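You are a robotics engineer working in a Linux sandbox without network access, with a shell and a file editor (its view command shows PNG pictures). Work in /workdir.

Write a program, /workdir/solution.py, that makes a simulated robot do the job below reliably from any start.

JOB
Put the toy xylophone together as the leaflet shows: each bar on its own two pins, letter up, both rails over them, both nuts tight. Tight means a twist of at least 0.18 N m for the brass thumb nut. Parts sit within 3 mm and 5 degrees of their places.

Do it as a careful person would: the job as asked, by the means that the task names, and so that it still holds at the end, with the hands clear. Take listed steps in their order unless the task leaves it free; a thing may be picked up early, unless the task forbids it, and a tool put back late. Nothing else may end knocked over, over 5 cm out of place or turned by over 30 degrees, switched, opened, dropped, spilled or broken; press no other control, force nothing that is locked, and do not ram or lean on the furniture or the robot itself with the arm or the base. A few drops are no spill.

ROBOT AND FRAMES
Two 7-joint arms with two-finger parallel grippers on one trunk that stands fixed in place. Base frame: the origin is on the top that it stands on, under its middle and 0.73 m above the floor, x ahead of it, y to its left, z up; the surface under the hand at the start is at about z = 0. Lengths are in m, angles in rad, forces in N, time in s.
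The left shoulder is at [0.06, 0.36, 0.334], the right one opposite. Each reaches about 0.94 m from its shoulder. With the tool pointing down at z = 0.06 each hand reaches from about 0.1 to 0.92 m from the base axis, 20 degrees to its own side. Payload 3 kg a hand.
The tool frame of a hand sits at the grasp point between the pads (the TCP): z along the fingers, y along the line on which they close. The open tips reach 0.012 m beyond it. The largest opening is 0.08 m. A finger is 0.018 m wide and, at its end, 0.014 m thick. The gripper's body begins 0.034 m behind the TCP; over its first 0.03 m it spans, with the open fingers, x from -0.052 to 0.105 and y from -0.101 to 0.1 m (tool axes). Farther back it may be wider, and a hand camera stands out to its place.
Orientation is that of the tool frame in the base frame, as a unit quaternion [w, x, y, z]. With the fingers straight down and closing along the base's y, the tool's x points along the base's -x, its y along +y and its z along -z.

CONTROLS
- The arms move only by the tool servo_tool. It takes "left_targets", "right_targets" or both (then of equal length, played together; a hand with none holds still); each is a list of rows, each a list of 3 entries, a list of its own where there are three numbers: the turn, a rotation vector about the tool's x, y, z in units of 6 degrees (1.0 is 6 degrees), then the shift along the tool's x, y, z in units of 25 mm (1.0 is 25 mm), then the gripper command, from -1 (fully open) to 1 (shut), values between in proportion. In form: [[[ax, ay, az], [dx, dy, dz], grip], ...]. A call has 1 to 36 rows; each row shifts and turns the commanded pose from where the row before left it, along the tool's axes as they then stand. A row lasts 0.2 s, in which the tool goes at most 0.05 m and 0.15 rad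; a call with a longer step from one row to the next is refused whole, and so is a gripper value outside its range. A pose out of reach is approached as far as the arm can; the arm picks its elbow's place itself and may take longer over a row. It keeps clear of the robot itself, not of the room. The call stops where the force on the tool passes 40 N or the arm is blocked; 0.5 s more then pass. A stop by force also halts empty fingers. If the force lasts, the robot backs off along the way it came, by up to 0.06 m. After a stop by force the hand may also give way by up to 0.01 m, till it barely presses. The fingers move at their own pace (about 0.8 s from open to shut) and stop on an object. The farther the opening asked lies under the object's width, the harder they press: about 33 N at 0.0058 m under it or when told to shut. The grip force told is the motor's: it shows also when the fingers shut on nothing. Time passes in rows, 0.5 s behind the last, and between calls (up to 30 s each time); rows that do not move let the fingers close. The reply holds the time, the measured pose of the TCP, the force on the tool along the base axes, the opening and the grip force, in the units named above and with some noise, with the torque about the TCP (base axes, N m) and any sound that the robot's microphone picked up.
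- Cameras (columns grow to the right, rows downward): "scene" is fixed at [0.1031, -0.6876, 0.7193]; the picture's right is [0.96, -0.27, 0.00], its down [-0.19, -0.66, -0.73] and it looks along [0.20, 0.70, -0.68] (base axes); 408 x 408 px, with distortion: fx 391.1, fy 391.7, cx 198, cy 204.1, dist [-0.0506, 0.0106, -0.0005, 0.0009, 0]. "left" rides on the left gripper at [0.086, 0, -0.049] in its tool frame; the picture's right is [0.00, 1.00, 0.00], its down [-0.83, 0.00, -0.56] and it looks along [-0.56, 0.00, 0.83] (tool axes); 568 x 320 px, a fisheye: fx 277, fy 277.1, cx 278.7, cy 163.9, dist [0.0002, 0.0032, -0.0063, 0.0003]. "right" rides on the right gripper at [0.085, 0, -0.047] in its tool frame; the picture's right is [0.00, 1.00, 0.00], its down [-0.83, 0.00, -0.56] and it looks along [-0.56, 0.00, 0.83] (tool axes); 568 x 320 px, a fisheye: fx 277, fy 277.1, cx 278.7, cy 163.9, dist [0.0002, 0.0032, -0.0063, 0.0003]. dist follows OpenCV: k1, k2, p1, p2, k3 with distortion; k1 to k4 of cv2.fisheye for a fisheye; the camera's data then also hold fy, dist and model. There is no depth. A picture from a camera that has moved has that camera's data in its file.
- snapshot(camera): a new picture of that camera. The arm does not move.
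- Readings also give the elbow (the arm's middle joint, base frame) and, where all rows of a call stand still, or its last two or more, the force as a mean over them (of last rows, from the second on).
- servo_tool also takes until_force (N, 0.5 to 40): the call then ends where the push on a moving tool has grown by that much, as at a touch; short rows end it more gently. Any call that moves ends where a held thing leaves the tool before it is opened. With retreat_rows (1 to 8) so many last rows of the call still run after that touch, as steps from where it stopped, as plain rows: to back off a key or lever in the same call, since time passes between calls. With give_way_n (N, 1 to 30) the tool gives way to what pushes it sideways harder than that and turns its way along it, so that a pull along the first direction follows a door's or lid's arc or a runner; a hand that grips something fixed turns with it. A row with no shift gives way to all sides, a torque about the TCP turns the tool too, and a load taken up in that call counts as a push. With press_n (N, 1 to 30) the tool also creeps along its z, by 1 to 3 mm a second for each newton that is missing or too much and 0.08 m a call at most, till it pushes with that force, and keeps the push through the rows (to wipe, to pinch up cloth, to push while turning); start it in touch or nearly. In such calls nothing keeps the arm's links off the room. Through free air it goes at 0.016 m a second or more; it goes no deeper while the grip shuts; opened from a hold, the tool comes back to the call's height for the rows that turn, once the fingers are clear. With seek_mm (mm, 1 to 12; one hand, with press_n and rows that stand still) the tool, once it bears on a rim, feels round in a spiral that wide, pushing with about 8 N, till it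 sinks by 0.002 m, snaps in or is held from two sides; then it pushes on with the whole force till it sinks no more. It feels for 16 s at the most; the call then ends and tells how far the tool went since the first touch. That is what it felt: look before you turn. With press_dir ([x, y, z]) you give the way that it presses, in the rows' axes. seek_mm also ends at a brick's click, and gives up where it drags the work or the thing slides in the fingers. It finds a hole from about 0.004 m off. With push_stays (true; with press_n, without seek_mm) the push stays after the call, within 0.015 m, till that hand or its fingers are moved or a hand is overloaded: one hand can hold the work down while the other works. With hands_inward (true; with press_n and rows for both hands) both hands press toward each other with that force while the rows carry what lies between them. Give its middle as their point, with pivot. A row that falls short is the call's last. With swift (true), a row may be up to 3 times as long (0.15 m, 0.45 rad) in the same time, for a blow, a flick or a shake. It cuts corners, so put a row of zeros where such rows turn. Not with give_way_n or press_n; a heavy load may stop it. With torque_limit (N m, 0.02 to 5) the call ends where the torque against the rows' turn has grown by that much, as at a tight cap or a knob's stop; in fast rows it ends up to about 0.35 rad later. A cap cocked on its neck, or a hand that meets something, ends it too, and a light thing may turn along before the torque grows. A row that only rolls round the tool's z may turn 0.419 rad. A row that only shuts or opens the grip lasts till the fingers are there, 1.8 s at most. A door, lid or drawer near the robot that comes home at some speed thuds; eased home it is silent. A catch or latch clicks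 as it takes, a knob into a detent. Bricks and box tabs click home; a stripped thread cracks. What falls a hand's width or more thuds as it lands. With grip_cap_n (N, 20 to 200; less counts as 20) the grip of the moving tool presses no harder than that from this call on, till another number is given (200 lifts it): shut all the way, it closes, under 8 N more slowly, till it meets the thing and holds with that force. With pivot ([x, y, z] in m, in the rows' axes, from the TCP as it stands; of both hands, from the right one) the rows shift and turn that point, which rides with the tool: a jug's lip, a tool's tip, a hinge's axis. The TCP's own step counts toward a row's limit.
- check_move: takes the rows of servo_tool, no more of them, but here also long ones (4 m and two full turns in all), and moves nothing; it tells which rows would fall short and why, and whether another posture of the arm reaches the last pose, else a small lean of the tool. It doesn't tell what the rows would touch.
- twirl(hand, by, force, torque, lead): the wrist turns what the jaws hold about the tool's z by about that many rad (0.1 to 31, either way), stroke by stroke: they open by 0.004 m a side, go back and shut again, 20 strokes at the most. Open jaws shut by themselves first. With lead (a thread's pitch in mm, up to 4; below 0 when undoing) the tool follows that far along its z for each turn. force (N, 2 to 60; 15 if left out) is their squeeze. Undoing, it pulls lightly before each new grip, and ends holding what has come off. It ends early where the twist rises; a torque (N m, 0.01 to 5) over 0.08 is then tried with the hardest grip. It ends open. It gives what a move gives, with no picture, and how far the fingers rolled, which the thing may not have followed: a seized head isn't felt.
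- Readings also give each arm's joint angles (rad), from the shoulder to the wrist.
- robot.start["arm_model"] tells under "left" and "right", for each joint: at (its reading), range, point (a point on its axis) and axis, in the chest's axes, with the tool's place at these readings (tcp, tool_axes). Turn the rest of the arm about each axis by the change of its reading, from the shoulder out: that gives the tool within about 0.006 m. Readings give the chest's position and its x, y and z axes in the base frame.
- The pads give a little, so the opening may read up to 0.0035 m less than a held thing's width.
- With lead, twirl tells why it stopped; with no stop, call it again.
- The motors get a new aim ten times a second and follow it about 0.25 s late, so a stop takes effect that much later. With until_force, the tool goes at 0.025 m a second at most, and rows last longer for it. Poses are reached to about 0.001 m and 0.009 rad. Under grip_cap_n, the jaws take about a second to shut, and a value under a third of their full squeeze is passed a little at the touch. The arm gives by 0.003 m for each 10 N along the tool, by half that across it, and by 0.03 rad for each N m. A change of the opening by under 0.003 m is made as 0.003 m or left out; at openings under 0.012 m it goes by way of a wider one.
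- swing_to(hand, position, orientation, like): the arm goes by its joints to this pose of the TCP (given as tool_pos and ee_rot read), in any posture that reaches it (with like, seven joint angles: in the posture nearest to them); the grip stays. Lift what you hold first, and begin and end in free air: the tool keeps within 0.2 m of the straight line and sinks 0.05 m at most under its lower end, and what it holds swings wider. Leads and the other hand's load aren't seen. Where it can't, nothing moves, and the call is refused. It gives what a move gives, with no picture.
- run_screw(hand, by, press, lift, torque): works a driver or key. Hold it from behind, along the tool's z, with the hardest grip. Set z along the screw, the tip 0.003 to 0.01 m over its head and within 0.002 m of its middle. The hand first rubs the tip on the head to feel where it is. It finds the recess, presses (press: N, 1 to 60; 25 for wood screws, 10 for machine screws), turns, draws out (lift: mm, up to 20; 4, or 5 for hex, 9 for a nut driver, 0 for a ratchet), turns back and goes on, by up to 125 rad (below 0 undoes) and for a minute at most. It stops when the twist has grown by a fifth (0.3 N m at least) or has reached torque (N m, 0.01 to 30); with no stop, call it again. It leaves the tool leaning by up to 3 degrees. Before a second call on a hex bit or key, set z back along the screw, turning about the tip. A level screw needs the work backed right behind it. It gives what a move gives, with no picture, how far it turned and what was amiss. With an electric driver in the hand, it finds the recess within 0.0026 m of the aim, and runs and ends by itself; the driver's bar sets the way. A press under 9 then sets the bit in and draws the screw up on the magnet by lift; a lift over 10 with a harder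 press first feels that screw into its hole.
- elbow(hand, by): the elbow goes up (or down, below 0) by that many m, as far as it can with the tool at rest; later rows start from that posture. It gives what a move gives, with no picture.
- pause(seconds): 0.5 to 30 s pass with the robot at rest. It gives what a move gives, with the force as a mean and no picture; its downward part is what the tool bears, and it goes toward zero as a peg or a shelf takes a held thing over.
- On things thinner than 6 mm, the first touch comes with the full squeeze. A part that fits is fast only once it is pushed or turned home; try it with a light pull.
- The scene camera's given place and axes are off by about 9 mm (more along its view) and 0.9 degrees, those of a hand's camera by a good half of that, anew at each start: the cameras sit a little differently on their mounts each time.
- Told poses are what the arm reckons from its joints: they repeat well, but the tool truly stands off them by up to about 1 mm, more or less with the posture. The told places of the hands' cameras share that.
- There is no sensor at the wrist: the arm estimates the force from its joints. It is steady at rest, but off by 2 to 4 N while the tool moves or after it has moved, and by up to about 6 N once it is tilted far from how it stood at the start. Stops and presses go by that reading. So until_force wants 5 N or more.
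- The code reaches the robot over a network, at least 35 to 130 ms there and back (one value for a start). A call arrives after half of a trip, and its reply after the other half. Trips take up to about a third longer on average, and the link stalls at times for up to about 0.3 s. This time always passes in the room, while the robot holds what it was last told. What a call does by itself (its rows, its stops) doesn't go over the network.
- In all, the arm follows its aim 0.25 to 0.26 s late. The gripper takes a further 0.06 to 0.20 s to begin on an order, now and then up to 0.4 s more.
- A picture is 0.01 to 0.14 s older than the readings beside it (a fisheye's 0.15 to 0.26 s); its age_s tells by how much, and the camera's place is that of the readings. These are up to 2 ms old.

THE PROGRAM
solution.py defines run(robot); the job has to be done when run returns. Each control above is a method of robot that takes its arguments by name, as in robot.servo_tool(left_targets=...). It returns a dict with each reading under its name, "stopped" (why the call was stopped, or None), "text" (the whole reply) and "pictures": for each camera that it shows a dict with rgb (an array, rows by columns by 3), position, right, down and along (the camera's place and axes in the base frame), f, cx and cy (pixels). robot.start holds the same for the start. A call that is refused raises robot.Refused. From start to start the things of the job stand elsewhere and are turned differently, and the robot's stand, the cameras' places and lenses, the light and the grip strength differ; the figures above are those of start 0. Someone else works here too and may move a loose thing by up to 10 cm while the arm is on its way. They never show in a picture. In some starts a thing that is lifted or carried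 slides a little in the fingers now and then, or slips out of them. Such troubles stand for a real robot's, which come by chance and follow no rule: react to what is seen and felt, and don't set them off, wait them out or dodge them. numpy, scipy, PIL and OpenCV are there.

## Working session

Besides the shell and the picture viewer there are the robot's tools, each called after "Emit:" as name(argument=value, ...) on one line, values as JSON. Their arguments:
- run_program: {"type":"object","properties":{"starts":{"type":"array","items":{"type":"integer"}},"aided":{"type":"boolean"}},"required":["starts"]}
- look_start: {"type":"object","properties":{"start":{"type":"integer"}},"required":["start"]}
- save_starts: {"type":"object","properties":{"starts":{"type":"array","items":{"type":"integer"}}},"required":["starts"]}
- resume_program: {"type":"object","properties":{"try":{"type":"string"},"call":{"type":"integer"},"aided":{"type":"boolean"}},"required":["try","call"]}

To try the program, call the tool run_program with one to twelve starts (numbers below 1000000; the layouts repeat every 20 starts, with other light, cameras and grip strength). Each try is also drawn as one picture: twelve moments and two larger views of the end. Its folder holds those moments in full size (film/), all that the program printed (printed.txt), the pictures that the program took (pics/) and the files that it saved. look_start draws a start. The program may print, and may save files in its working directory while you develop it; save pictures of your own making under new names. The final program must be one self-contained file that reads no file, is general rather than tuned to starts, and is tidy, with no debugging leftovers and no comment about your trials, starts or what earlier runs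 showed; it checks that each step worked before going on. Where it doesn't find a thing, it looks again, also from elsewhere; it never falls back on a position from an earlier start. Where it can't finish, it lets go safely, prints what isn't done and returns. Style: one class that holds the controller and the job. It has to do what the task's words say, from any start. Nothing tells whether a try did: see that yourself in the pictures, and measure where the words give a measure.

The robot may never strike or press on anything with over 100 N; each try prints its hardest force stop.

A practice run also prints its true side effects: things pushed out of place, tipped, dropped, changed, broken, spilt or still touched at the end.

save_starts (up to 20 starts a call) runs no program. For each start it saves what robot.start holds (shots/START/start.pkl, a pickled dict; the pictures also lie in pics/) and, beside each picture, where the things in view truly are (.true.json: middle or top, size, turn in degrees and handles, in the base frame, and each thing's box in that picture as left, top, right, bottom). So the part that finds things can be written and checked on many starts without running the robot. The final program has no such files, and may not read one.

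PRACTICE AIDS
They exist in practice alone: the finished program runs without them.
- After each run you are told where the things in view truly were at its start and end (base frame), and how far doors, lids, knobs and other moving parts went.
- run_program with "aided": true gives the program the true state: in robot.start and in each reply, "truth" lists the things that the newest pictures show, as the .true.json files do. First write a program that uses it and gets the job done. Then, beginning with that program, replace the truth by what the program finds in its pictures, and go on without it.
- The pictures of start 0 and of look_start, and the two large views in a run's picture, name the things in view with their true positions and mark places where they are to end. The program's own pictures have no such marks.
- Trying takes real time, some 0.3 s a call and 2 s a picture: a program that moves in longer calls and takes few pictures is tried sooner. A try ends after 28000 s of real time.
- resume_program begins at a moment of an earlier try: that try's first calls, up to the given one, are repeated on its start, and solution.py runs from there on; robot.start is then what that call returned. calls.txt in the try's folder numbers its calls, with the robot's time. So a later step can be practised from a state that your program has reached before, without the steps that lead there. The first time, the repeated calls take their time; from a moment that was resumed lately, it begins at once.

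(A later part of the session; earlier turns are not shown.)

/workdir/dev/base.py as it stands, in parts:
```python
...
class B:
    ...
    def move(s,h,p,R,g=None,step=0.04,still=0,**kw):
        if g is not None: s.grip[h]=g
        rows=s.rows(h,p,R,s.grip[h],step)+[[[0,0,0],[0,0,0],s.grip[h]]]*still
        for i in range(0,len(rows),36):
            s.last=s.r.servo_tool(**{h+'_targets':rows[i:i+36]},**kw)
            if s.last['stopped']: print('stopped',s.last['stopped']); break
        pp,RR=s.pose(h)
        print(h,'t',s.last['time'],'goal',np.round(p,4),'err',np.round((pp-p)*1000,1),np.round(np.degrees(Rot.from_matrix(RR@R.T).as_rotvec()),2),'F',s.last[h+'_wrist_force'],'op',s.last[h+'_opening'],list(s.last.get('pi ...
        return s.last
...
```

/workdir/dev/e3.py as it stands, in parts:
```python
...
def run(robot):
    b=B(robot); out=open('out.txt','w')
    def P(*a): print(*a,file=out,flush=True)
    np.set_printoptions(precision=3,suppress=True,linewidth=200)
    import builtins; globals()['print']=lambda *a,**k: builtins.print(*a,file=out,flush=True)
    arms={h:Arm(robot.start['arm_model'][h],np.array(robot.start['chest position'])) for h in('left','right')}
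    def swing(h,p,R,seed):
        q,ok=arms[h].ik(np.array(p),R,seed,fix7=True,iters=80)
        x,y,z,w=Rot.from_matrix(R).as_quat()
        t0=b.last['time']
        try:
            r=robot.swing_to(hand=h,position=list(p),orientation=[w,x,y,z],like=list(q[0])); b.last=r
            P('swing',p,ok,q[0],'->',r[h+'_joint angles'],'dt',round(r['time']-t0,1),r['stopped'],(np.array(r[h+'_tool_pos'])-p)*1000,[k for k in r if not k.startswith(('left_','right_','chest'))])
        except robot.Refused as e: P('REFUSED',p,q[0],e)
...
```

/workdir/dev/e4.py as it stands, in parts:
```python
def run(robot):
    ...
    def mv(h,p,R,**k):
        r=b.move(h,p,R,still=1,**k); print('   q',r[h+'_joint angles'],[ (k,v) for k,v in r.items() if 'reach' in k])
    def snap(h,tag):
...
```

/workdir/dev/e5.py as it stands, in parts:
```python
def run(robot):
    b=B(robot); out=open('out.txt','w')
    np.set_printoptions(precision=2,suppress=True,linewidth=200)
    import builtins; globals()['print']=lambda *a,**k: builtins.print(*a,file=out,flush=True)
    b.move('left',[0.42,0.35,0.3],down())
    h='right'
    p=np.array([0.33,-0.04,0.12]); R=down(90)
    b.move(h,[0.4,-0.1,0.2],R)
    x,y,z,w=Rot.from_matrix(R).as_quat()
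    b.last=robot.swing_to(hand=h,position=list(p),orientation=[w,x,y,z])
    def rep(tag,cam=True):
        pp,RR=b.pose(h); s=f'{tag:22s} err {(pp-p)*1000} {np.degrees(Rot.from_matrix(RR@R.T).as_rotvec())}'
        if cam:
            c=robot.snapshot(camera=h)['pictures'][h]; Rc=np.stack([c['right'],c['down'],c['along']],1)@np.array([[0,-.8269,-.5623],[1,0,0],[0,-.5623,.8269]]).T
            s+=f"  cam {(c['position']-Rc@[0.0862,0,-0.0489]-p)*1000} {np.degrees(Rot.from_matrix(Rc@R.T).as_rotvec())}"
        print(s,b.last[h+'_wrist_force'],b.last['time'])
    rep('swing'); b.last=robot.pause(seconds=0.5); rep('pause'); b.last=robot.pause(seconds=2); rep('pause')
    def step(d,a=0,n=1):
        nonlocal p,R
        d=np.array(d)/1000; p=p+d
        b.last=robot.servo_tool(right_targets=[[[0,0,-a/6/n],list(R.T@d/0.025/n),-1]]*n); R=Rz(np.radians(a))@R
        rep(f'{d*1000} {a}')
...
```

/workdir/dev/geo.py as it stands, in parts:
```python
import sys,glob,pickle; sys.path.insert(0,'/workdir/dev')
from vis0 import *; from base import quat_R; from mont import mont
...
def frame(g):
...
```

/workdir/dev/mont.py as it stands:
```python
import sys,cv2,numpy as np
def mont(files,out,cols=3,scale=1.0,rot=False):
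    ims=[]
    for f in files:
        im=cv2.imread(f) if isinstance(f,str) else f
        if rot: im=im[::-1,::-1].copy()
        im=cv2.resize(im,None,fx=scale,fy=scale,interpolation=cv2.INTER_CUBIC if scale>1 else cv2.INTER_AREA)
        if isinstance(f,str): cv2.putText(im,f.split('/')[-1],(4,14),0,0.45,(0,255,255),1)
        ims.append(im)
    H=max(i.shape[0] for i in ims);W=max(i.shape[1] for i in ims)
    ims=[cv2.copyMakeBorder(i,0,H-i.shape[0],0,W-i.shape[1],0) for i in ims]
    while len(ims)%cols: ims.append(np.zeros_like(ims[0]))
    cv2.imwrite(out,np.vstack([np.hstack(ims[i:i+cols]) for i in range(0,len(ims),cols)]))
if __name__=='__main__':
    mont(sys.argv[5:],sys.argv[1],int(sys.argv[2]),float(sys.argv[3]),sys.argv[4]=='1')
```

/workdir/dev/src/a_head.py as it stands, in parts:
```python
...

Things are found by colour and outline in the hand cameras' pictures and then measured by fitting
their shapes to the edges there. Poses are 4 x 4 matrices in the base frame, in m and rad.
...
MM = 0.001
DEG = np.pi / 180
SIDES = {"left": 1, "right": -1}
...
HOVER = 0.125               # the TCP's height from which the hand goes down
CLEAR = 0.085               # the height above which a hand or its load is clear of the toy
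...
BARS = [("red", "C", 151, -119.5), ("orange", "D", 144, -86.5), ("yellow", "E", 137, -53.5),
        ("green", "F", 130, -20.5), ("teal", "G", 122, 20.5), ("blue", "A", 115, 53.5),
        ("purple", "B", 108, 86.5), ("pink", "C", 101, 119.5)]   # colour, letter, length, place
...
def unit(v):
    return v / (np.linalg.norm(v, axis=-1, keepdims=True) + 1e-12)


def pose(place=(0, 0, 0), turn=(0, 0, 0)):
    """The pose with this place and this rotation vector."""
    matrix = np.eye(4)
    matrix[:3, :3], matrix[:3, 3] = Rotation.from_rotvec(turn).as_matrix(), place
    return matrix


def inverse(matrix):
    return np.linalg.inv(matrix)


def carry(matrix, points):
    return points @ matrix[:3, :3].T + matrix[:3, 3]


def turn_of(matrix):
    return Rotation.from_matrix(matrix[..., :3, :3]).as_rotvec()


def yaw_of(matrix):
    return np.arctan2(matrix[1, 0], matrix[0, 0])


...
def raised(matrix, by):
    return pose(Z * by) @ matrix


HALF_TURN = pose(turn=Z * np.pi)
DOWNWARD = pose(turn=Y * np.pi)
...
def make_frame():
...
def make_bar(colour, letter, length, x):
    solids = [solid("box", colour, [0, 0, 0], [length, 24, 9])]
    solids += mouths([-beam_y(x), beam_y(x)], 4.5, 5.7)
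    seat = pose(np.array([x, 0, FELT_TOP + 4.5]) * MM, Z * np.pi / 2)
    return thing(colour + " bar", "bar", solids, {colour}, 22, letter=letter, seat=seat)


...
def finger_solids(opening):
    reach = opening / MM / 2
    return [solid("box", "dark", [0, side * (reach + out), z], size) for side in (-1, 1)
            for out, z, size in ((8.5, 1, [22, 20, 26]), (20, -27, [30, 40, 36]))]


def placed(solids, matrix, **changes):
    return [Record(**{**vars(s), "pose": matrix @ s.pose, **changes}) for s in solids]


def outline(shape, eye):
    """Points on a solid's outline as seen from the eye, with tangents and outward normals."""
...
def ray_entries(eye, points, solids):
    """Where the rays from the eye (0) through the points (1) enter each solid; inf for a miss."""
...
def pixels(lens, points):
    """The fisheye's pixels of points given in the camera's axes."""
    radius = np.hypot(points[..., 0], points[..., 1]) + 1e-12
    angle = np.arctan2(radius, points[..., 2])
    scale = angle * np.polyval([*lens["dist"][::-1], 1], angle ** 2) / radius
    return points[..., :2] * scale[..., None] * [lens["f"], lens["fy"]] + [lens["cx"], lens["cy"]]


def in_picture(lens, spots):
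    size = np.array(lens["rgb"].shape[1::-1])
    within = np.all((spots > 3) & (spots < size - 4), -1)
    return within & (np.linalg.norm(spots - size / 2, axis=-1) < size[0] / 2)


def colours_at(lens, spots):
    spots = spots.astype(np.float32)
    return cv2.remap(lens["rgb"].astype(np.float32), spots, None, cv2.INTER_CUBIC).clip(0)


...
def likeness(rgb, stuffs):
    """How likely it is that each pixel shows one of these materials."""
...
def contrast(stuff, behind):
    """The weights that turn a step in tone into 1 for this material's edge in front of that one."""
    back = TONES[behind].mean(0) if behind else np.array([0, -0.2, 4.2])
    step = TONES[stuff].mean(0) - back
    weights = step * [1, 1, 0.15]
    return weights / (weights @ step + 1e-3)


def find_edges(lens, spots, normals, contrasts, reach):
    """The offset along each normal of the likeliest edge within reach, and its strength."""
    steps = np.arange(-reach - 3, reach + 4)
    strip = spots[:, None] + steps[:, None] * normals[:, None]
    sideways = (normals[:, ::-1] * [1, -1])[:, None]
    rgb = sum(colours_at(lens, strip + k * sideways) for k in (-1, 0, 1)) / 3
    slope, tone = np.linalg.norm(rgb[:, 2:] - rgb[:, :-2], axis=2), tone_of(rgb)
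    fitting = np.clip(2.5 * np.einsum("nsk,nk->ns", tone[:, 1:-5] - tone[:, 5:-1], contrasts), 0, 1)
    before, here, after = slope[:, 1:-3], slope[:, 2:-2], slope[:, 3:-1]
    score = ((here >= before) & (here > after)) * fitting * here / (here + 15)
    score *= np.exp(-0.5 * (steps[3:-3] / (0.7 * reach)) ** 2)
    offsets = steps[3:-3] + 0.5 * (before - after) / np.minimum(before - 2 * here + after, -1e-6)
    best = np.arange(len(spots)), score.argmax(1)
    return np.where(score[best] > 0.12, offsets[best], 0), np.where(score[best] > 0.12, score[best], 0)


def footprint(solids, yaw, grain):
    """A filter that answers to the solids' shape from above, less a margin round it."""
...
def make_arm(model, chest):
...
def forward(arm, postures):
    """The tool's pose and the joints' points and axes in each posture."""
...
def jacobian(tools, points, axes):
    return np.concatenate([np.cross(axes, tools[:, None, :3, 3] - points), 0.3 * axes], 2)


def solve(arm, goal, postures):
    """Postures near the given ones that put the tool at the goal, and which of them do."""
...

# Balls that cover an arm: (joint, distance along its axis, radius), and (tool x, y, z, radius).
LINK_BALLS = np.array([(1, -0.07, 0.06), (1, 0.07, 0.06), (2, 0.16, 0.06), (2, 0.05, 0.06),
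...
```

```bash
cd /workdir/dev/src; python3 - <<'E'
s=open('a_head.py').read()
i=s.index('# Balls that cover an arm')
s=s[:i]+'''# Balls that cover an arm. Links: joint, share of the way to the next one, shift along its axis, radius.
LINK_BALLS = np.array([(1, 0, -0.07, 0.06), (1, 0, 0.07, 0.06), (1, 0.5, 0, 0.06), (1, 0.9, 0, 0.06),
                       (3, 0, -0.05, 0.06), (3, 0, 0.05, 0.06), (3, 0.3, 0, 0.08), (3, 0.62, 0, 0.07),
                       (5, 0, -0.06, 0.055), (5, 0, 0.06, 0.055)])
SHOULDER, FOREARM = slice(0, 4), slice(7, None)
# The hand: x, y and z in the tool's axes, radius.
HAND_BALLS = np.array([(0, 0, -0.2, 0.055), (0, 0, -0.13, 0.05), (-0.01, 0, -0.075, 0.042),
                       (0, -0.07, -0.07, 0.035), (0, 0.07, -0.07, 0.035), (0.082, 0, -0.062, 0.028),
                       (0, -0.04, -0.012, 0.024), (0, 0.04, -0.012, 0.024), (0, 0, -0.006, 0.018)])
NO_LOAD = np.zeros((0, 4))


def balls(tools, points, axes, load=NO_LOAD):
    """The middles and radii of the balls round the links, the hand and, last, its load."""
    joint, share, shift = LINK_BALLS[:, 0].astype(int), LINK_BALLS[:, 1:2], LINK_BALLS[:, 2:3]
    links = points[:, joint] * (1 - share) + points[:, joint + 1] * share + axes[:, joint] * shift
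    held = np.vstack([HAND_BALLS, load])
    hand = held[:, :3] @ tools[:, :3, :3].transpose(0, 2, 1) + tools[:, None, :3, 3]
    return np.concatenate([links, hand], 1), np.r_[LINK_BALLS[:, 3], held[:, 3]]


def ball_gaps(middles, radii, others, their_radii):
    """The least gap of each posture's balls to those others."""
    apart = np.linalg.norm(middles[:, :, None] - others, axis=3)
    return (apart - radii[:, None] - their_radii).min((1, 2))


'''
open('a_head.py','w').write(s)
E
cat > b_job.py <<'E'
class Unfinished(Exception):
    """The job can't be carried on."""


class Xylophone:
    """The controller of both arms and the job that they do."""

    def __init__(self, robot):
        self.robot, self.now = robot, dict(robot.start)
        self.chance = np.random.default_rng(0)
        chest = pose(self.now["chest position"])
        chest[:3, :3] = np.transpose(self.now["chest axes"])
        self.arms = {hand: make_arm(self.now["arm_model"][hand], chest) for hand in SIDES}
        self.jaws = {hand: -1.0 for hand in SIDES}
        self.load = {hand: None for hand in SIDES}
        self.mount = {hand: np.eye(4) for hand in SIDES}
        self.camera_in_tool = {hand: inverse(self.tool(hand)) @ self.told_camera(self.now["pictures"][hand])
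                               for hand in SIDES}
        self.frame, self.leaflet = make_frame(), None
        self.bars = [make_bar(*bar) for bar in BARS]
        self.rails, self.nuts = ([make(side) for side in (-1, 1)] for make in (make_rail, make_nut))

    # ------------------------------------------------------------ moving

    def tool(self, hand):
        w, *vector = self.now[hand + "_ee_rot"]
        return pose(self.now[hand + "_tool_pos"], Rotation.from_quat([*vector, w]).as_rotvec())

    def posture(self, hand):
        return np.array(self.now[hand + "_joint angles"], float)

    def call(self, control, **arguments):
        """Runs a control and keeps its readings; True if nothing stopped it."""
        reply = getattr(self.robot, control)(**arguments)
        self.now.update(reply)
        return not reply["stopped"]

    def slide(self, hand, goal, step=0.02, **feel):
        """Moves the tool straight to the goal; True if it got there."""
        start = self.tool(hand)
        way = inverse(start) @ goal
        shift, turn = way[:3, 3], turn_of(way)
        count = int(max(np.linalg.norm(shift) / step, np.linalg.norm(turn) / 0.1)) + 1
        rows = [[list(turn / count / (6 * DEG)),
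                 list(shift @ pose(turn=turn * k / count)[:3, :3] / count / 0.025), self.jaws[hand]]
                for k in range(count)]
        for first in range(0, count, 36):
            if not self.call("servo_tool", **{hand + "_targets": rows[first:first + 36]}, **feel):
                return False
        miss = inverse(goal) @ self.tool(hand)
        return np.linalg.norm(miss[:3, 3]) < 4 * MM and np.linalg.norm(turn_of(miss)) < 2 * DEG

    def set_jaws(self, hand, opening):
        self.jaws[hand] = float(np.clip(1 - opening / 0.04, -1, 1))
        self.call("servo_tool", **{hand + "_targets": [[[0, 0, 0], [0, 0, 0], self.jaws[hand]]]})

    def rise(self, hand, height=HOVER):
        tool = self.tool(hand)
        if tool[2, 3] < height - 5 * MM:
            self.slide(hand, raised(tool, height - tool[2, 3]), step=0.012)

    def risk(self, hand, postures, floor=CLEAR):
        """How near each posture comes to the room, the robot and the joints' ends; over 20 is a hit."""
        arm, other, part = self.arms[hand], self.other(hand), self.load[hand]
        load = NO_LOAD
        if part:
            along = np.linspace(-1, 1, 9)[:, None] * part.solids[0].half[0] * X
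            load = np.c_[carry(part.in_hand, along), np.full(9, 0.013)]
        tools, points, axes = forward(arm, postures)
        middles, radii = balls(tools, points, axes, load)
        rest, rest_radii = balls(*forward(self.arms[other], self.posture(other)[None]))
        far, far_radii = middles[:, FOREARM], radii[FOREARM]
        room = [(middles[..., 2] - radii).min(1) - floor, self.leaflet_gap(middles, radii),
                ball_gaps(middles, radii, rest[0], rest_radii)]
        columns = [[*a.points[0, :2], z] for a in self.arms.values() for z in np.arange(0.03, 0.3, 0.05)]
        mast = np.linspace(0.02, 0.4, 9)[:, None] * Z
        own = [ball_gaps(far, far_radii, np.array(columns), 0.085), ball_gaps(far, far_radii, mast, 0.01),
               *(ball_gaps(far - middles[:, k:k + 1], far_radii, np.zeros((1, 3)), radii[k])
                 for k in range(len(radii))[SHOULDER])]
        ends = np.minimum(postures - arm.limits[0], arm.limits[1] - postures)
        stretch = np.linalg.svd(jacobian(tools, points, axes), compute_uv=False)[:, -1]
        return (sum(100 * (gap < 0) + np.exp(-np.maximum(gap, -0.03) / 0.012) for gap in room)
                + sum(np.exp(-np.maximum(gap, -0.06) / 0.02) for gap in own)
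                + 2 * np.exp(-ends / 0.12).sum(1) + 0.02 / (stretch + 0.01))

    def leaflet_gap(self, middles, radii):
        """The leaflet leans back from its lower edge; till that is found the hands keep high."""
        edge = pose([0.45, 0, 0]) if self.leaflet is None else self.leaflet
        x, y, z = np.moveaxis(carry(inverse(edge), middles), -1, 0)
        outside = np.maximum([0.589 * z - 0.808 * x, np.abs(y) - (0.3 if self.leaflet is None else 0.21),
                              z - 0.265], 0)
        return (np.linalg.norm(outside, axis=0) - radii).min(1)

    @staticmethod
    def other(hand):
        return "right" if hand == "left" else "left"

    def choices(self, hand, goals, depth=0.0, dislike=None):
        """Postures for any of the goals, best first, from which the tool can also go down by depth."""
        arm, found = self.arms[hand], []
        for index, goal in enumerate(goals):
            seeds = self.chance.uniform(*arm.limits, (90, 7))
            seeds[:30] = self.posture(hand) + self.chance.normal(0, 0.4, (30, 7)) * [1, 1, 1, 1, 1, 1, 5]
            postures, good = solve(arm, goal, seeds)
            if not good.any():
                continue
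            postures = postures[good]
            cost = self.risk(hand, postures) + 0.12 * self.distance(postures - self.posture(hand))
            if depth:
                low, good = solve(arm, raised(goal, -depth), postures)
                cost += self.risk(hand, low, floor=-1) + 100 * ~good + 0.3 * self.distance(low - postures)
            cost += 0 if dislike is None else dislike[index]
            found += [Record(cost=c, posture=q, index=index) for c, q in zip(cost, postures) if c < 60]
        return sorted(found, key=lambda choice: choice.cost)

    @staticmethod
    def distance(change):
        return np.linalg.norm(change * [1, 1, 1, 1, 0.7, 0.7, 0.35], axis=-1)

    def route(self, hand, end):
        """Postures that lead to the end by way of the safest of many middle ones, or None."""
        start, shares = self.posture(hand), np.linspace(0, 1, 11)[1:, None, None]
        allowed = max(self.risk(hand, np.array([start, end]))) // 100 * 100 + 60
        middle, best = (start + end) / 2, None
        for spread in (0.15, 0.5, 0.25):
            middles = middle + self.chance.normal(0, spread, (80, 7)) * np.linspace(0, 1.5, 80)[:, None]
            middles = np.clip(middles, self.arms[hand].limits[0] + 0.1, self.arms[hand].limits[1] - 0.1)
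            paths = np.vstack([start + shares * (middles - start), middles + shares * (end - middles)])
            risks = self.risk(hand, paths.reshape(-1, 7)).reshape(len(paths), -1)
            cost = risks.mean(0) + 0.3 * risks.max(0) + self.distance(middles - start) + self.distance(end - middles)
            middle, best = middles[cost.argmin()], risks[:, cost.argmin()].max()
        if best > allowed:
            return None
        corners = [start, end] if self.distance(middle - (start + end) / 2) < 0.03 else [start, middle, end]
        return [stop for a, b in zip(corners, corners[1:])
                for stop in np.linspace(a, b, int(self.distance(b - a) / 1.2) + 2)[1:]]

    def swing(self, hand, posture):
        tool = forward(self.arms[hand], posture[None])[0][0]
        x, y, z, w = Rotation.from_matrix(tool[:3, :3]).as_quat()
        try:
            return self.call("swing_to", hand=hand, position=list(tool[:3, 3]), orientation=[w, x, y, z],
                             like=list(posture))
        except self.robot.Refused:
            return False

    def travel(self, hand, goals, depth=0.0, dislike=None):
        """Takes the tool through free air to the best of the goals; gives its index, or None."""
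        self.rise(hand)
        for choice in self.choices(hand, goals, depth, dislike)[:24:4]:
            stops = self.route(hand, choice.posture)
            if stops and all(self.swing(hand, stop) for stop in stops):
                self.call("pause", seconds=0.5)
                return choice.index
            if self.load[hand] and not self.holds(hand):
                break
        return None

    def park(self, hand):
        """Takes a hand out of the other one's way."""
        home = pose([0.38, SIDES[hand] * 0.42, 0.3]) @ DOWNWARD
        if np.linalg.norm(self.tool(hand)[:3, 3] - home[:3, 3]) > 0.03:
            self.travel(hand, [home, home @ HALF_TURN])

    def holds(self, hand):
        width = 2 * self.load[hand].solids[0].half[1]
        return -5 * MM < self.now[hand + "_opening"] - width < 3 * MM

    # ------------------------------------------------------------ seeing

    @staticmethod
    def told_camera(lens):
        axes = np.stack([lens["right"], lens["down"], lens["along"]], 1)
        return pose(lens["position"], turn_of(axes))

    def snap(self, hand):
        self.call("pause", seconds=0.5)
        lens = self.robot.snapshot(camera=hand)["pictures"][hand]
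        return Record(hand=hand, lens=lens, told=self.told_camera(lens), tool=self.tool(hand),
                      fingers=placed(finger_solids(self.now[hand + "_opening"]), self.tool(hand)))

    def camera(self, view):
        return view.told @ self.mount[view.hand]

    def project(self, view, points):
        return pixels(view.lens, carry(inverse(self.camera(view)), points))

    def viewpoint(self, hand, spot, yaw, height, lean=20 * DEG):
        """The tool's pose from which its camera, this high above the spot, looks at it."""
        tool = pose(turn=Z * yaw) @ pose(turn=Y * lean) @ DOWNWARD
        camera = tool @ self.camera_in_tool[hand]
        sight = camera[:3, 2] - 0.08 * camera[:3, 1]
        tool[:3, 3] = spot + sight * height / sight[2] - camera[:3, 3]
        return tool

    def look(self, hand, spot, height, yaws=(0, 90, 180, -90), lean=20 * DEG):
        """A view of the spot from above, or None if the hand can't get there."""
        goals = [self.viewpoint(hand, spot, yaw * DEG, height, lean) for yaw in yaws]
        return None if self.travel(hand, goals) is None else self.snap(hand)

    def surroundings(self, subject, view):
        """The solids other than the subject's that may hide it or stand behind it."""
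        solids, part = list(view.fingers), self.load[view.hand]
        if part and part is not subject:
            solids += placed(part.solids, view.tool @ part.in_hand)
        if subject is not self.frame and self.frame.pose is not None:
            solids += placed(self.frame.solids, self.frame.pose)
        return [s for s in solids if s.kind != "mouth"]

    def edges(self, subject, view, reach):
        """Points of the subject's outline that the view should show, and the edges found near them."""
        eye, shapes = self.camera(view)[:3, 3], placed(subject.solids, subject.pose)
        pieces = [outline(shape, eye) for shape in shapes]
        owner = np.repeat(np.arange(len(shapes)), [len(piece[0]) for piece in pieces])
        points, tangents, normals = (np.vstack(column) for column in zip(*pieces))
        spots = self.project(view, points)
        keep = in_picture(view.lens, spots)
        if keep.sum() < 5:
            return None
        owner, points, tangents, normals, spots = (a[keep] for a in (owner, points, tangents, normals, spots))
        solids, own = shapes + self.surroundings(subject, view), (owner, np.arange(len(owner)))
        stuffs, seen = np.array([s.stuff for s in solids]), True
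        for shift in (-0.7 * MM, 0.7 * MM):
            entries = ray_entries(eye, points + shift * normals, solids)
            entries[own] = np.inf
            seen &= entries.min(0) > 0.995
        behind = np.where(np.isfinite(entries.min(0)), stuffs[entries.argmin(0)],
                          "mat" if subject is self.frame else "")
        seen &= behind != stuffs[owner]
        across = unit(self.project(view, points + 1e-4 * tangents) - spots)[:, ::-1] * [1, -1]
        across *= np.sign(np.sum(across * (self.project(view, points + 1e-4 * normals) - spots), 1))[:, None]
        pairs = list(zip(stuffs[owner], behind))
        table = {pair: contrast(*pair) for pair in set(pairs)}
        offsets, strength = find_edges(view.lens, spots, across, np.array([table[p] for p in pairs]), reach)
        rates = np.stack([np.sum((self.project(view, points + 1e-5 * axis) - spots) * across, 1)
                          for axis in np.eye(3)], 1) / 1e-5
        trust = np.array([s.trust for s in shapes])[owner]
        return Record(points=points[seen], rates=rates[seen], offsets=offsets[seen], spots=spots[seen],
                      strength=strength[seen], trust=trust[seen])

    def fit(self, subject, views, slack, reaches=(10, 7, 5, 3, 2), calibrate=False):
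        """Moves the subject, and the camera on its mount if asked, till its outline lies on the edges.

        slack is how far it may be off: mm along and degrees about its axes. Gives the share of the
        outline that has an edge on it in the end.
        """
        give = np.r_[np.array(slack) * np.repeat([MM, DEG], 3),
                     np.array([4, 4, 8, 8, 8, 8]) * (1e-3 if calibrate else 1e-9)]
        moved, hand = np.zeros(12), views[0].hand
        for reach in reaches:
            found = [(view, self.edges(subject, view, reach)) for view in views]
            found = [(view, edges) for view, edges in found if edges]
            if sum(len(edges.points) for _, edges in found) < 15:
                return 0.0
            rates = np.vstack([np.hstack([self.twist_rates(subject.pose, edges),
                                          -self.twist_rates(self.camera(view), edges)])
                               for view, edges in found]) * give
            offsets, strength, trust = (np.concatenate([getattr(edges, name) for _, edges in found])
                                        for name in ("offsets", "strength", "trust"))
            step = np.zeros(12)
            for width in (1.0, 0.5, 0.25):
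                weights = strength * trust / (1 + ((offsets - rates @ step) / (width * reach)) ** 2) / reach ** 2
                step = np.linalg.solve(rates.T @ (weights[:, None] * rates) + np.eye(12),
                                       rates.T @ (weights * offsets) - moved)
            moved += step
            subject.pose = subject.pose @ pose(*np.split((step * give)[:6], 2))
            if calibrate:
                self.mount[hand] = self.mount[hand] @ pose(*np.split((step * give)[6:], 2))
        return float(np.mean((strength > 0) & (np.abs(offsets - rates @ step) < 1.2)))

    @staticmethod
    def twist_rates(body, edges):
        """How the edges' offsets change as a body shifts along and turns about its own axes."""
        rates = edges.rates @ body[:3, :3]
        return np.hstack([rates, np.cross(carry(inverse(body), edges.points), rates)])

    def from_above(self, view, height, grain):
        """The view laid out on a level plane: its points, their colours, and which of them are seen."""
        x, y = np.meshgrid(np.arange(0.0, 0.68, grain), np.arange(-0.62, 0.66, grain), indexing="ij")
        points = np.stack([x, y, np.full_like(x, height)], -1)
        spots, eye = self.project(view, points), self.camera(view)[:3, 3]
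        seen = in_picture(view.lens, spots) & (unit(eye - points)[..., 2] > 0.42)
        seen[seen] = ray_entries(eye, points[seen], view.fingers).min(0) > 1
        return points, colours_at(view.lens, spots), seen

    def search(self, subject, view, grain=2.5 * MM):
        """The poses at which the view best shows the subject's colours and shape, with their scores."""
        points, rgb, seen = self.from_above(view, subject.height, grain)
        shown = (likeness(rgb, subject.looks) * seen).astype(np.float32)
        yaws = np.arange(0, {"frame": 360, "nut": 1}.get(subject.kind, 180), 4) * DEG
        scores = np.array([cv2.filter2D(shown, -1, footprint(subject.solids, yaw, grain),
                                        borderType=cv2.BORDER_CONSTANT) for yaw in yaws])
        best, found = scores.max(0), []
        while len(found) < 3 and best.max() > 0.2:
            at = np.unravel_index(best.argmax(), best.shape)
            height = 0 if subject is self.frame else subject.height - subject.solids[0].half[2]
            found.append((best[at], pose([*points[at][:2], height], Z * yaws[scores[:, at[0], at[1]].argmax()])))
            best[np.linalg.norm(points - points[at], axis=-1) < 0.03] = 0
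        return found

E
cat > /workdir/dev/off.py <<'E'
import sys,pickle,time,glob; sys.path.insert(0,'/workdir/dev')
import numpy as np
src=''.join(open(f).read() for f in sorted(glob.glob('/workdir/dev/src/[a-d]_*.py')))
exec(compile(src,'sol','exec'))
from mont import mont
np.set_printoptions(precision=2,suppress=True,linewidth=200)
class Fake:
    Refused=RuntimeError
    def __init__(s,start): s.start=start
def old_views(job,L):
    V=[]
    for tag,c,r in L[1:]:
        job.now.update(r['state']); lens=r['pictures'][c]
        V.append(Record(tag=tag,hand=c,lens=lens,told=job.told_camera(lens),tool=job.tool(c),fingers=placed(finger_solids(0.08),job.tool(c))))
    return V
def draw(job,view,subjects,scale=2,reach=2):
    im=cv2.resize(view.lens['rgb'][...,::-1],None,fx=scale,fy=scale,interpolation=cv2.INTER_CUBIC)
    for s in subjects:
        e=job.edges(s,view,reach)
        if e:
            for u,k,o in zip(e.spots,e.strength,e.offsets):
                cv2.circle(im,tuple(((u+.5)*scale-.5).round().astype(int)),1 if scale>1.6 else 0,(0,255,0) if k>0 and abs(o)<1.2 else (0,0,255),-1)
    return im
E
cat > /workdir/dev/t1.py <<'E'
from off import *
cals=pickle.load(open('/tmp/geo.pkl','rb'))[1]; ims=[]
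for s in(1,5,6,7,11,15):
    L=pickle.load(open(f'/workdir/runs/006_start{s}/log.pkl','rb')); job=Xylophone(Fake(L[0][2])); V=old_views(job,L)
    T={}
    for e in L:
        for t in e[2].get('truth',[]): T[t['name']+str(t['centre'][1]>0 and 'frame' not in t['name'])]=t
    F=T['xylophone frameFalse']
    for h in SIDES:
        cv=[v for v in V if v.hand==h and v.tag=='cal']
        t=time.time(); c=job.search(job.frame,cv[0]); t1=time.time()
        job.frame.pose=c[0][1]; 
        a=job.fit(job.frame,cv,[8,8,.1,.03,.03,3],(16,14,12,10,7,5,4,3,3),True)
        m=job.mount[h]
        print(s,h,[round(x[0],2) for x in c],round(a,2),(job.frame.pose[:2,3]-F['centre'][:2])*1000,round((yaw_of(job.frame.pose)/DEG-F['yaw']+180)%360-180,2),np.r_[m[:3,3],turn_of(m)]*1000,cals[f'start{s}{h}'],round(t1-t,1),round(time.time()-t1,1))
        if s==5: ims+=[draw(job,v,[job.frame],1.5) for v in cv[:2]]
    for h in SIDES:
        v=[v for v in V if v.hand==h and v.tag=='survey'][0]; o=[]; got=[]
        for b in job.bars+job.rails[:1]+job.nuts[:1]:
            c=job.search(b,v); tr=[t for t in T.values() if (b.name in t['name'] or b.name.split()[0]+' tone' in t['name']) and t['centre'][1]*SIDES[h]>0]
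            o.append(b.name.split()[0]+('!' if tr else '')+str([(round(float(x[0]),2),)+((int(np.linalg.norm(x[1][:2,3]-tr[0]['centre'][:2])*1000),) if tr else ()) for x in c]))
            if tr and c and b.kind!='nut':
                b.pose=c[0][1]; a=job.fit(b,[v],[8,8,3,1,1,4],(7,5,3,2)); o[-1]+=f' fit {a:.2f} {(b.pose[:3,3]-tr[0]["centre"])*1000}'; got.append(b)
        print('   ',h,' '.join(o))
        if s==5: ims.append(draw(job,v,got,1.5))
mont(ims,'/tmp/a.png',2,1)
E
cd /workdir/dev; python3 t1.py
```

```text
1 left [np.float32(0.47), np.float32(0.28), np.float32(0.26)] 0.91 [-0.2  -0.14] -0.43 [ 0.26 -4.42  2.18 -7.58  4.53  1.2 ] [ 0.02 -5.17  3.91 -8.65  5.3   2.66] 0.8 1.0
1 right [np.float32(0.51), np.float32(0.28), np.float32(0.26)] 0.91 [0.25 0.1 ] -1.02 [-5.77 -2.27  5.76 -1.75  1.33  1.18] [-5.91 -2.63  7.54 -1.32  3.61 -7.16] 0.6 1.0
    left red![(0.59, 52), (0.59, 0), (0.39, 83)] fit 0.41 [53.   -0.22 -3.18] orange[] yellow![(0.56, 25), (0.51, 5), (0.43, 55)] fit 0.49 [31.54  1.66 -4.15] green[] teal[] blue![(0.59, 0), (0.59, 30), (0.36, 60)] fit 1.00 [-2.94 -1.58 -4.57] purple[] pink![(0.64, 5), (0.59, 35), (0.32, 24)] fit 1.00 [-2.45  0.74 -4.31] keeper![(0.54, 52), (0.54, 5), (0.48, 82)] fit 0.66 [52.5  -0.54 -1.23] thumb![(0.88, 0), (0.7, 120), (0.55, 186)]
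    right red[] orange![(0.44, 66), (0.44, 31), (0.44, 2)] fit 0.42 [64.81  0.79 -3.61] yellow[] green![(0.49, 1), (0.49, 31), (0.44, 61)] fit 0.90 [-0.89  0.38 -3.5 ] teal![(0.45, 25), (0.43, 55), (0.43, 5)] fit 0.43 [28.27 -1.02 -3.96] blue[] purple![(0.47, 47), (0.47, 9), (0.23, 20)] fit 0.28 [51.15  2.23 -4.19] pink[] keeper![(0.44, 415), (0.44, 385), (0.43, 383)] fit 0.00 [  9.  415.5  -1.5] thumb![(0.84, 1), (0.32, 393), (0.23, 593)]
5 left [np.float32(0.54), np.float32(0.3), np.float32(0.27)] 0.89 [ 0.94 -0.04] -0.07 [ 1.88 -2.98 13.04  0.22  8.18  3.2 ] [ 1.37 -3.56 14.71  0.15 10.08 -1.6 ] 0.7 1.0
5 right [np.float32(0.43), np.float32(0.32), np.float32(0.22)] 0.91 [0.65 0.43] 0.69 [ 4.48 -2.02 -4.48 -1.11 -0.25 -1.34] [ 4.24 -2.29 -2.66 -0.26 -0.73  6.58] 0.7 1.0
    left red![(0.87, 3), (0.69, 33), (0.61, 29)] fit 0.86 [ 0.73  0.29 -3.2 ] orange[] yellow![(0.75, 0), (0.52, 29), (0.51, 30)] fit 0.52 [ 1.25  1.39 -2.86] green[] teal[] blue![(0.84, 0), (0.54, 31), (0.54, 30)] fit 0.97 [ 0.04 -0.65 -3.76] purple[] pink![(0.85, 0), (0.51, 30), (0.5, 29)] fit 1.00 [ 0.76  1.   -3.05] keeper![(0.79, 7), (0.73, 37), (0.71, 24)] fit 1.00 [ 1.18  0.08 -1.1 ] thumb![(0.72, 2), (0.72, 157), (0.69, 269)]
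    right red[] orange![(0.9, 1), (0.65, 29), (0.62, 33)] fit 0.93 [-1.08 -2.07 -3.43] yellow[] green![(0.75, 3), (0.52, 33), (0.5, 27)] fit 0.81 [-2.28 -1.09 -2.11] teal![(0.83, 1), (0.57, 30), (0.54, 29)] fit 0.81 [-0.89 -2.44 -3.1 ] blue[] purple![(0.68, 3), (0.44, 33), (0.43, 27)] fit 0.97 [-1.95 -0.98 -4.09] pink[] keeper![(0.64, 15), (0.59, 17), (0.55, 45)] fit 0.75 [12.78 -1.33 -1.66] thumb![(0.83, 1), (0.33, 432), (0.23, 622)]
6 left [np.float32(0.4), np.float32(0.28), np.float32(0.24)] 0.86 [0.02 0.98] 0.2 [ 0.46  0.11 -1.42 -1.17  5.6   1.76] [ 0.28 -0.33  0.48 -2.4   5.64  3.16] 0.7 1.0
6 right [np.float32(0.47), np.float32(0.3), np.float32(0.25)] 0.87 [ 0.08 -0.67] 0.12 [ 3.06  2.38  1.04  2.61  1.54 -0.04] [ 3.39  1.9   2.87  1.79  0.63 -0.12] 0.6 1.0
    left red![(0.82, 0), (0.62, 30), (0.57, 31)] fit 0.87 [-0.55  1.04 -3.45] orange[] yellow![(0.76, 2), (0.56, 34), (0.5, 28)] fit 0.75 [-0.63  2.44 -3.17] green[] teal[] blue![(0.88, 2), (0.59, 28), (0.56, 32)] fit 0.99 [-0.88  0.14 -4.43] purple[] pink![(0.89, 0), (0.55, 30), (0.54, 31)] fit 1.00 [-0.63  1.68 -3.65] keeper![(0.58, 12), (0.58, 17), (0.53, 406)] fit 0.82 [-13.33   0.39  -0.71] thumb![(0.72, 292), (0.63, 5), (0.63, 191)]
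    right red[] orange![(0.73, 2), (0.6, 34), (0.49, 28)] fit 0.86 [-1.15 -1.19 -4.13] yellow[] green![(0.62, 1), (0.43, 29), (0.42, 30)] fit 0.89 [-0.63  1.28 -4.54] teal![(0.78, 1), (0.53, 30), (0.53, 30)] fit 0.87 [-1.11 -1.28 -3.58] blue[] purple![(0.8, 4), (0.53, 26), (0.48, 36)] fit 1.00 [-1.11 -0.23 -4.16] pink[] keeper![(0.58, 438), (0.54, 424), (0.53, 467)] fit 0.00 [ 58.81 433.74  -1.62] thumb![(0.9, 1), (0.56, 530), (0.34, 366)]
7 left [np.float32(0.37), np.float32(0.29), np.float32(0.21)] 0.86 [ 0.33 -0.32] 0.05 [-2.75  1.17 -0.91  6.32 -3.05 -1.19] [-2.94  0.7   0.88  6.08 -3.18 -0.76] 0.7 1.0
7 right [np.float32(0.47), np.float32(0.27), np.float32(0.25)] 0.87 [-0.54 -1.32] 0.09 [ 4.58 -0.09  2.71  1.65  0.04 -0.95] [ 4.42 -0.06  4.57  2.39 -0.28 -0.03] 0.7 1.0
    left red![(0.87, 3), (0.63, 33), (0.62, 29)] fit 0.82 [ 0.98  1.99 -4.86] orange[] yellow![(0.81, 2), (0.57, 30), (0.55, 32)] fit 0.71 [ 0.9   1.45 -2.05] green[(0.39,), (0.39,), (0.26,)] teal[] blue![(0.89, 0), (0.58, 30), (0.58, 29)] fit 1.00 [ 0.21  0.67 -3.16] purple[] pink![(0.88, 0), (0.54, 30), (0.51, 31)] fit 0.79 [ 0.64  1.41 -2.62] keeper![(0.63, 12), (0.58, 20), (0.57, 419)] fit 0.83 [-12.5    0.74  -0.98] thumb![(0.66, 289), (0.66, 185), (0.56, 0)]
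    right red[] orange![(0.76, 10), (0.58, 19), (0.55, 40)] fit 0.59 [10.5   0.04 -3.54] yellow[] green![(0.78, 8), (0.57, 22), (0.49, 38)] fit 0.75 [-1.51 -0.36 -3.17] teal![(0.86, 0), (0.6, 30), (0.57, 30)] fit 1.00 [-1.46 -1.23 -3.94] blue[] purple![(0.87, 1), (0.56, 31), (0.53, 28)] fit 0.96 [-1.43  0.36 -4.78] pink[] keeper![(0.52, 1), (0.52, 30), (0.49, 430)] fit 1.00 [-0.9  -1.03 -0.72] thumb![(0.86, 1), (0.28, 460)]
11 left [np.float32(0.45), np.float32(0.26), np.float32(0.22)] 0.82 [-0.03 -0.56] -0.17 [-0.69 -1.3  10.26 -4.64 -3.31 -0.77] [-0.65 -1.7  12.   -4.42 -2.92 -2.06] 0.7 1.0
11 right [np.float32(0.41), np.float32(0.28), np.float32(0.22)] 0.81 [ 0.98 -0.77] -0.1 [ 4.45 -0.13 -2.31  4.76 -6.29 -2.59] [ 4.58 -0.17 -0.54  6.03 -5.67 -2.39] 0.7 1.0
    left red![(0.82, 0), (0.65, 29), (0.56, 32)] fit 0.86 [-1.01 -0.55 -3.21] orange[] yellow![(0.82, 0), (0.57, 32), (0.55, 29)] fit 0.57 [-0.87  0.54 -3.41] green[] teal[] blue![(0.92, 0), (0.59, 32), (0.59, 29)] fit 0.99 [-1.59 -1.45 -4.18] purple[] pink![(0.94, 0), (0.57, 29), (0.57, 32)] fit 1.00 [-1.32  0.23 -3.48] keeper![(0.68, 2), (0.63, 32), (0.58, 29)] fit 1.00 [-0.27 -0.57 -1.02] thumb![(0.79, 4), (0.68, 259), (0.66, 165)]
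    right red[] orange![(0.76, 1), (0.61, 30), (0.51, 29)] fit 1.00 [ 0.01 -1.38 -3.42] yellow[] green![(0.66, 0), (0.47, 29), (0.41, 30)] fit 0.86 [-0.48  1.11 -3.19] teal![(0.86, 1), (0.6, 31), (0.57, 29)] fit 0.83 [ 0.38 -1.71 -3.31] blue[] purple![(0.87, 1), (0.55, 30), (0.54, 30)] fit 0.99 [-1.16 -0.62 -4.33] pink[] keeper![(0.44, 16), (0.41, 46), (0.4, 14)] fit 0.79 [13.42 -1.36 -0.92] thumb![(0.83, 2), (0.41, 449), (0.35, 292)]
15 left [np.float32(0.37), np.float32(0.27), np.float32(0.25)] 0.83 [-0.73 -0.64] 0.57 [-1.14 -3.02  5.97 -2.09  3.42  1.27] [-0.83 -3.48  7.58 -1.46  2.41  6.16] 0.7 1.0
15 right [np.float32(0.38), np.float32(0.27), np.float32(0.26)] 0.44 [-15.48  -2.47] 0.2 [ 2.42 -2.41  4.37 -1.2   1.82  0.15] [ 1.35 -2.77  0.23 -2.3   7.21  0.56] 0.7 1.0
    left red![(0.87, 3), (0.65, 33), (0.61, 29)] fit 0.87 [ 0.02 -0.27 -3.81] orange[] yellow![(0.71, 2), (0.52, 34), (0.47, 28)] fit 0.62 [-0.34  0.53 -2.45] green[] teal[] blue![(0.92, 0), (0.59, 29), (0.59, 32)] fit 0.96 [-1.29 -1.06 -4.24] purple[] pink![(0.93, 0), (0.58, 30), (0.57, 31)] fit 1.00 [-0.38  0.56 -3.35] keeper![(0.7, 5), (0.63, 35), (0.61, 27)] fit 1.00 [-0.74 -0.11 -0.86] thumb![(0.71, 309), (0.62, 230), (0.62, 4)]
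    right red[] orange![(0.77, 1), (0.6, 31), (0.53, 29)] fit 0.88 [ 0.06 -0.65 -5.09] yellow[] green![(0.72, 3), (0.5, 29), (0.48, 30)] fit 0.74 [ 0.84 -1.58 -3.78] teal![(0.83, 1), (0.57, 29), (0.56, 31)] fit 0.91 [ 0.78 -0.64 -6.1 ] blue[(0.21,), (0.21,)] purple![(0.78, 2), (0.51, 28), (0.47, 32)] fit 1.00 [ 0.45 -0.34 -6.52] pink[] keeper![(0.58, 393), (0.58, 463), (0.55, 463)] fit 0.00 [-25.02 393.75  -1.59] thumb![(0.84, 2), (0.4, 363), (0.36, 273)]
```

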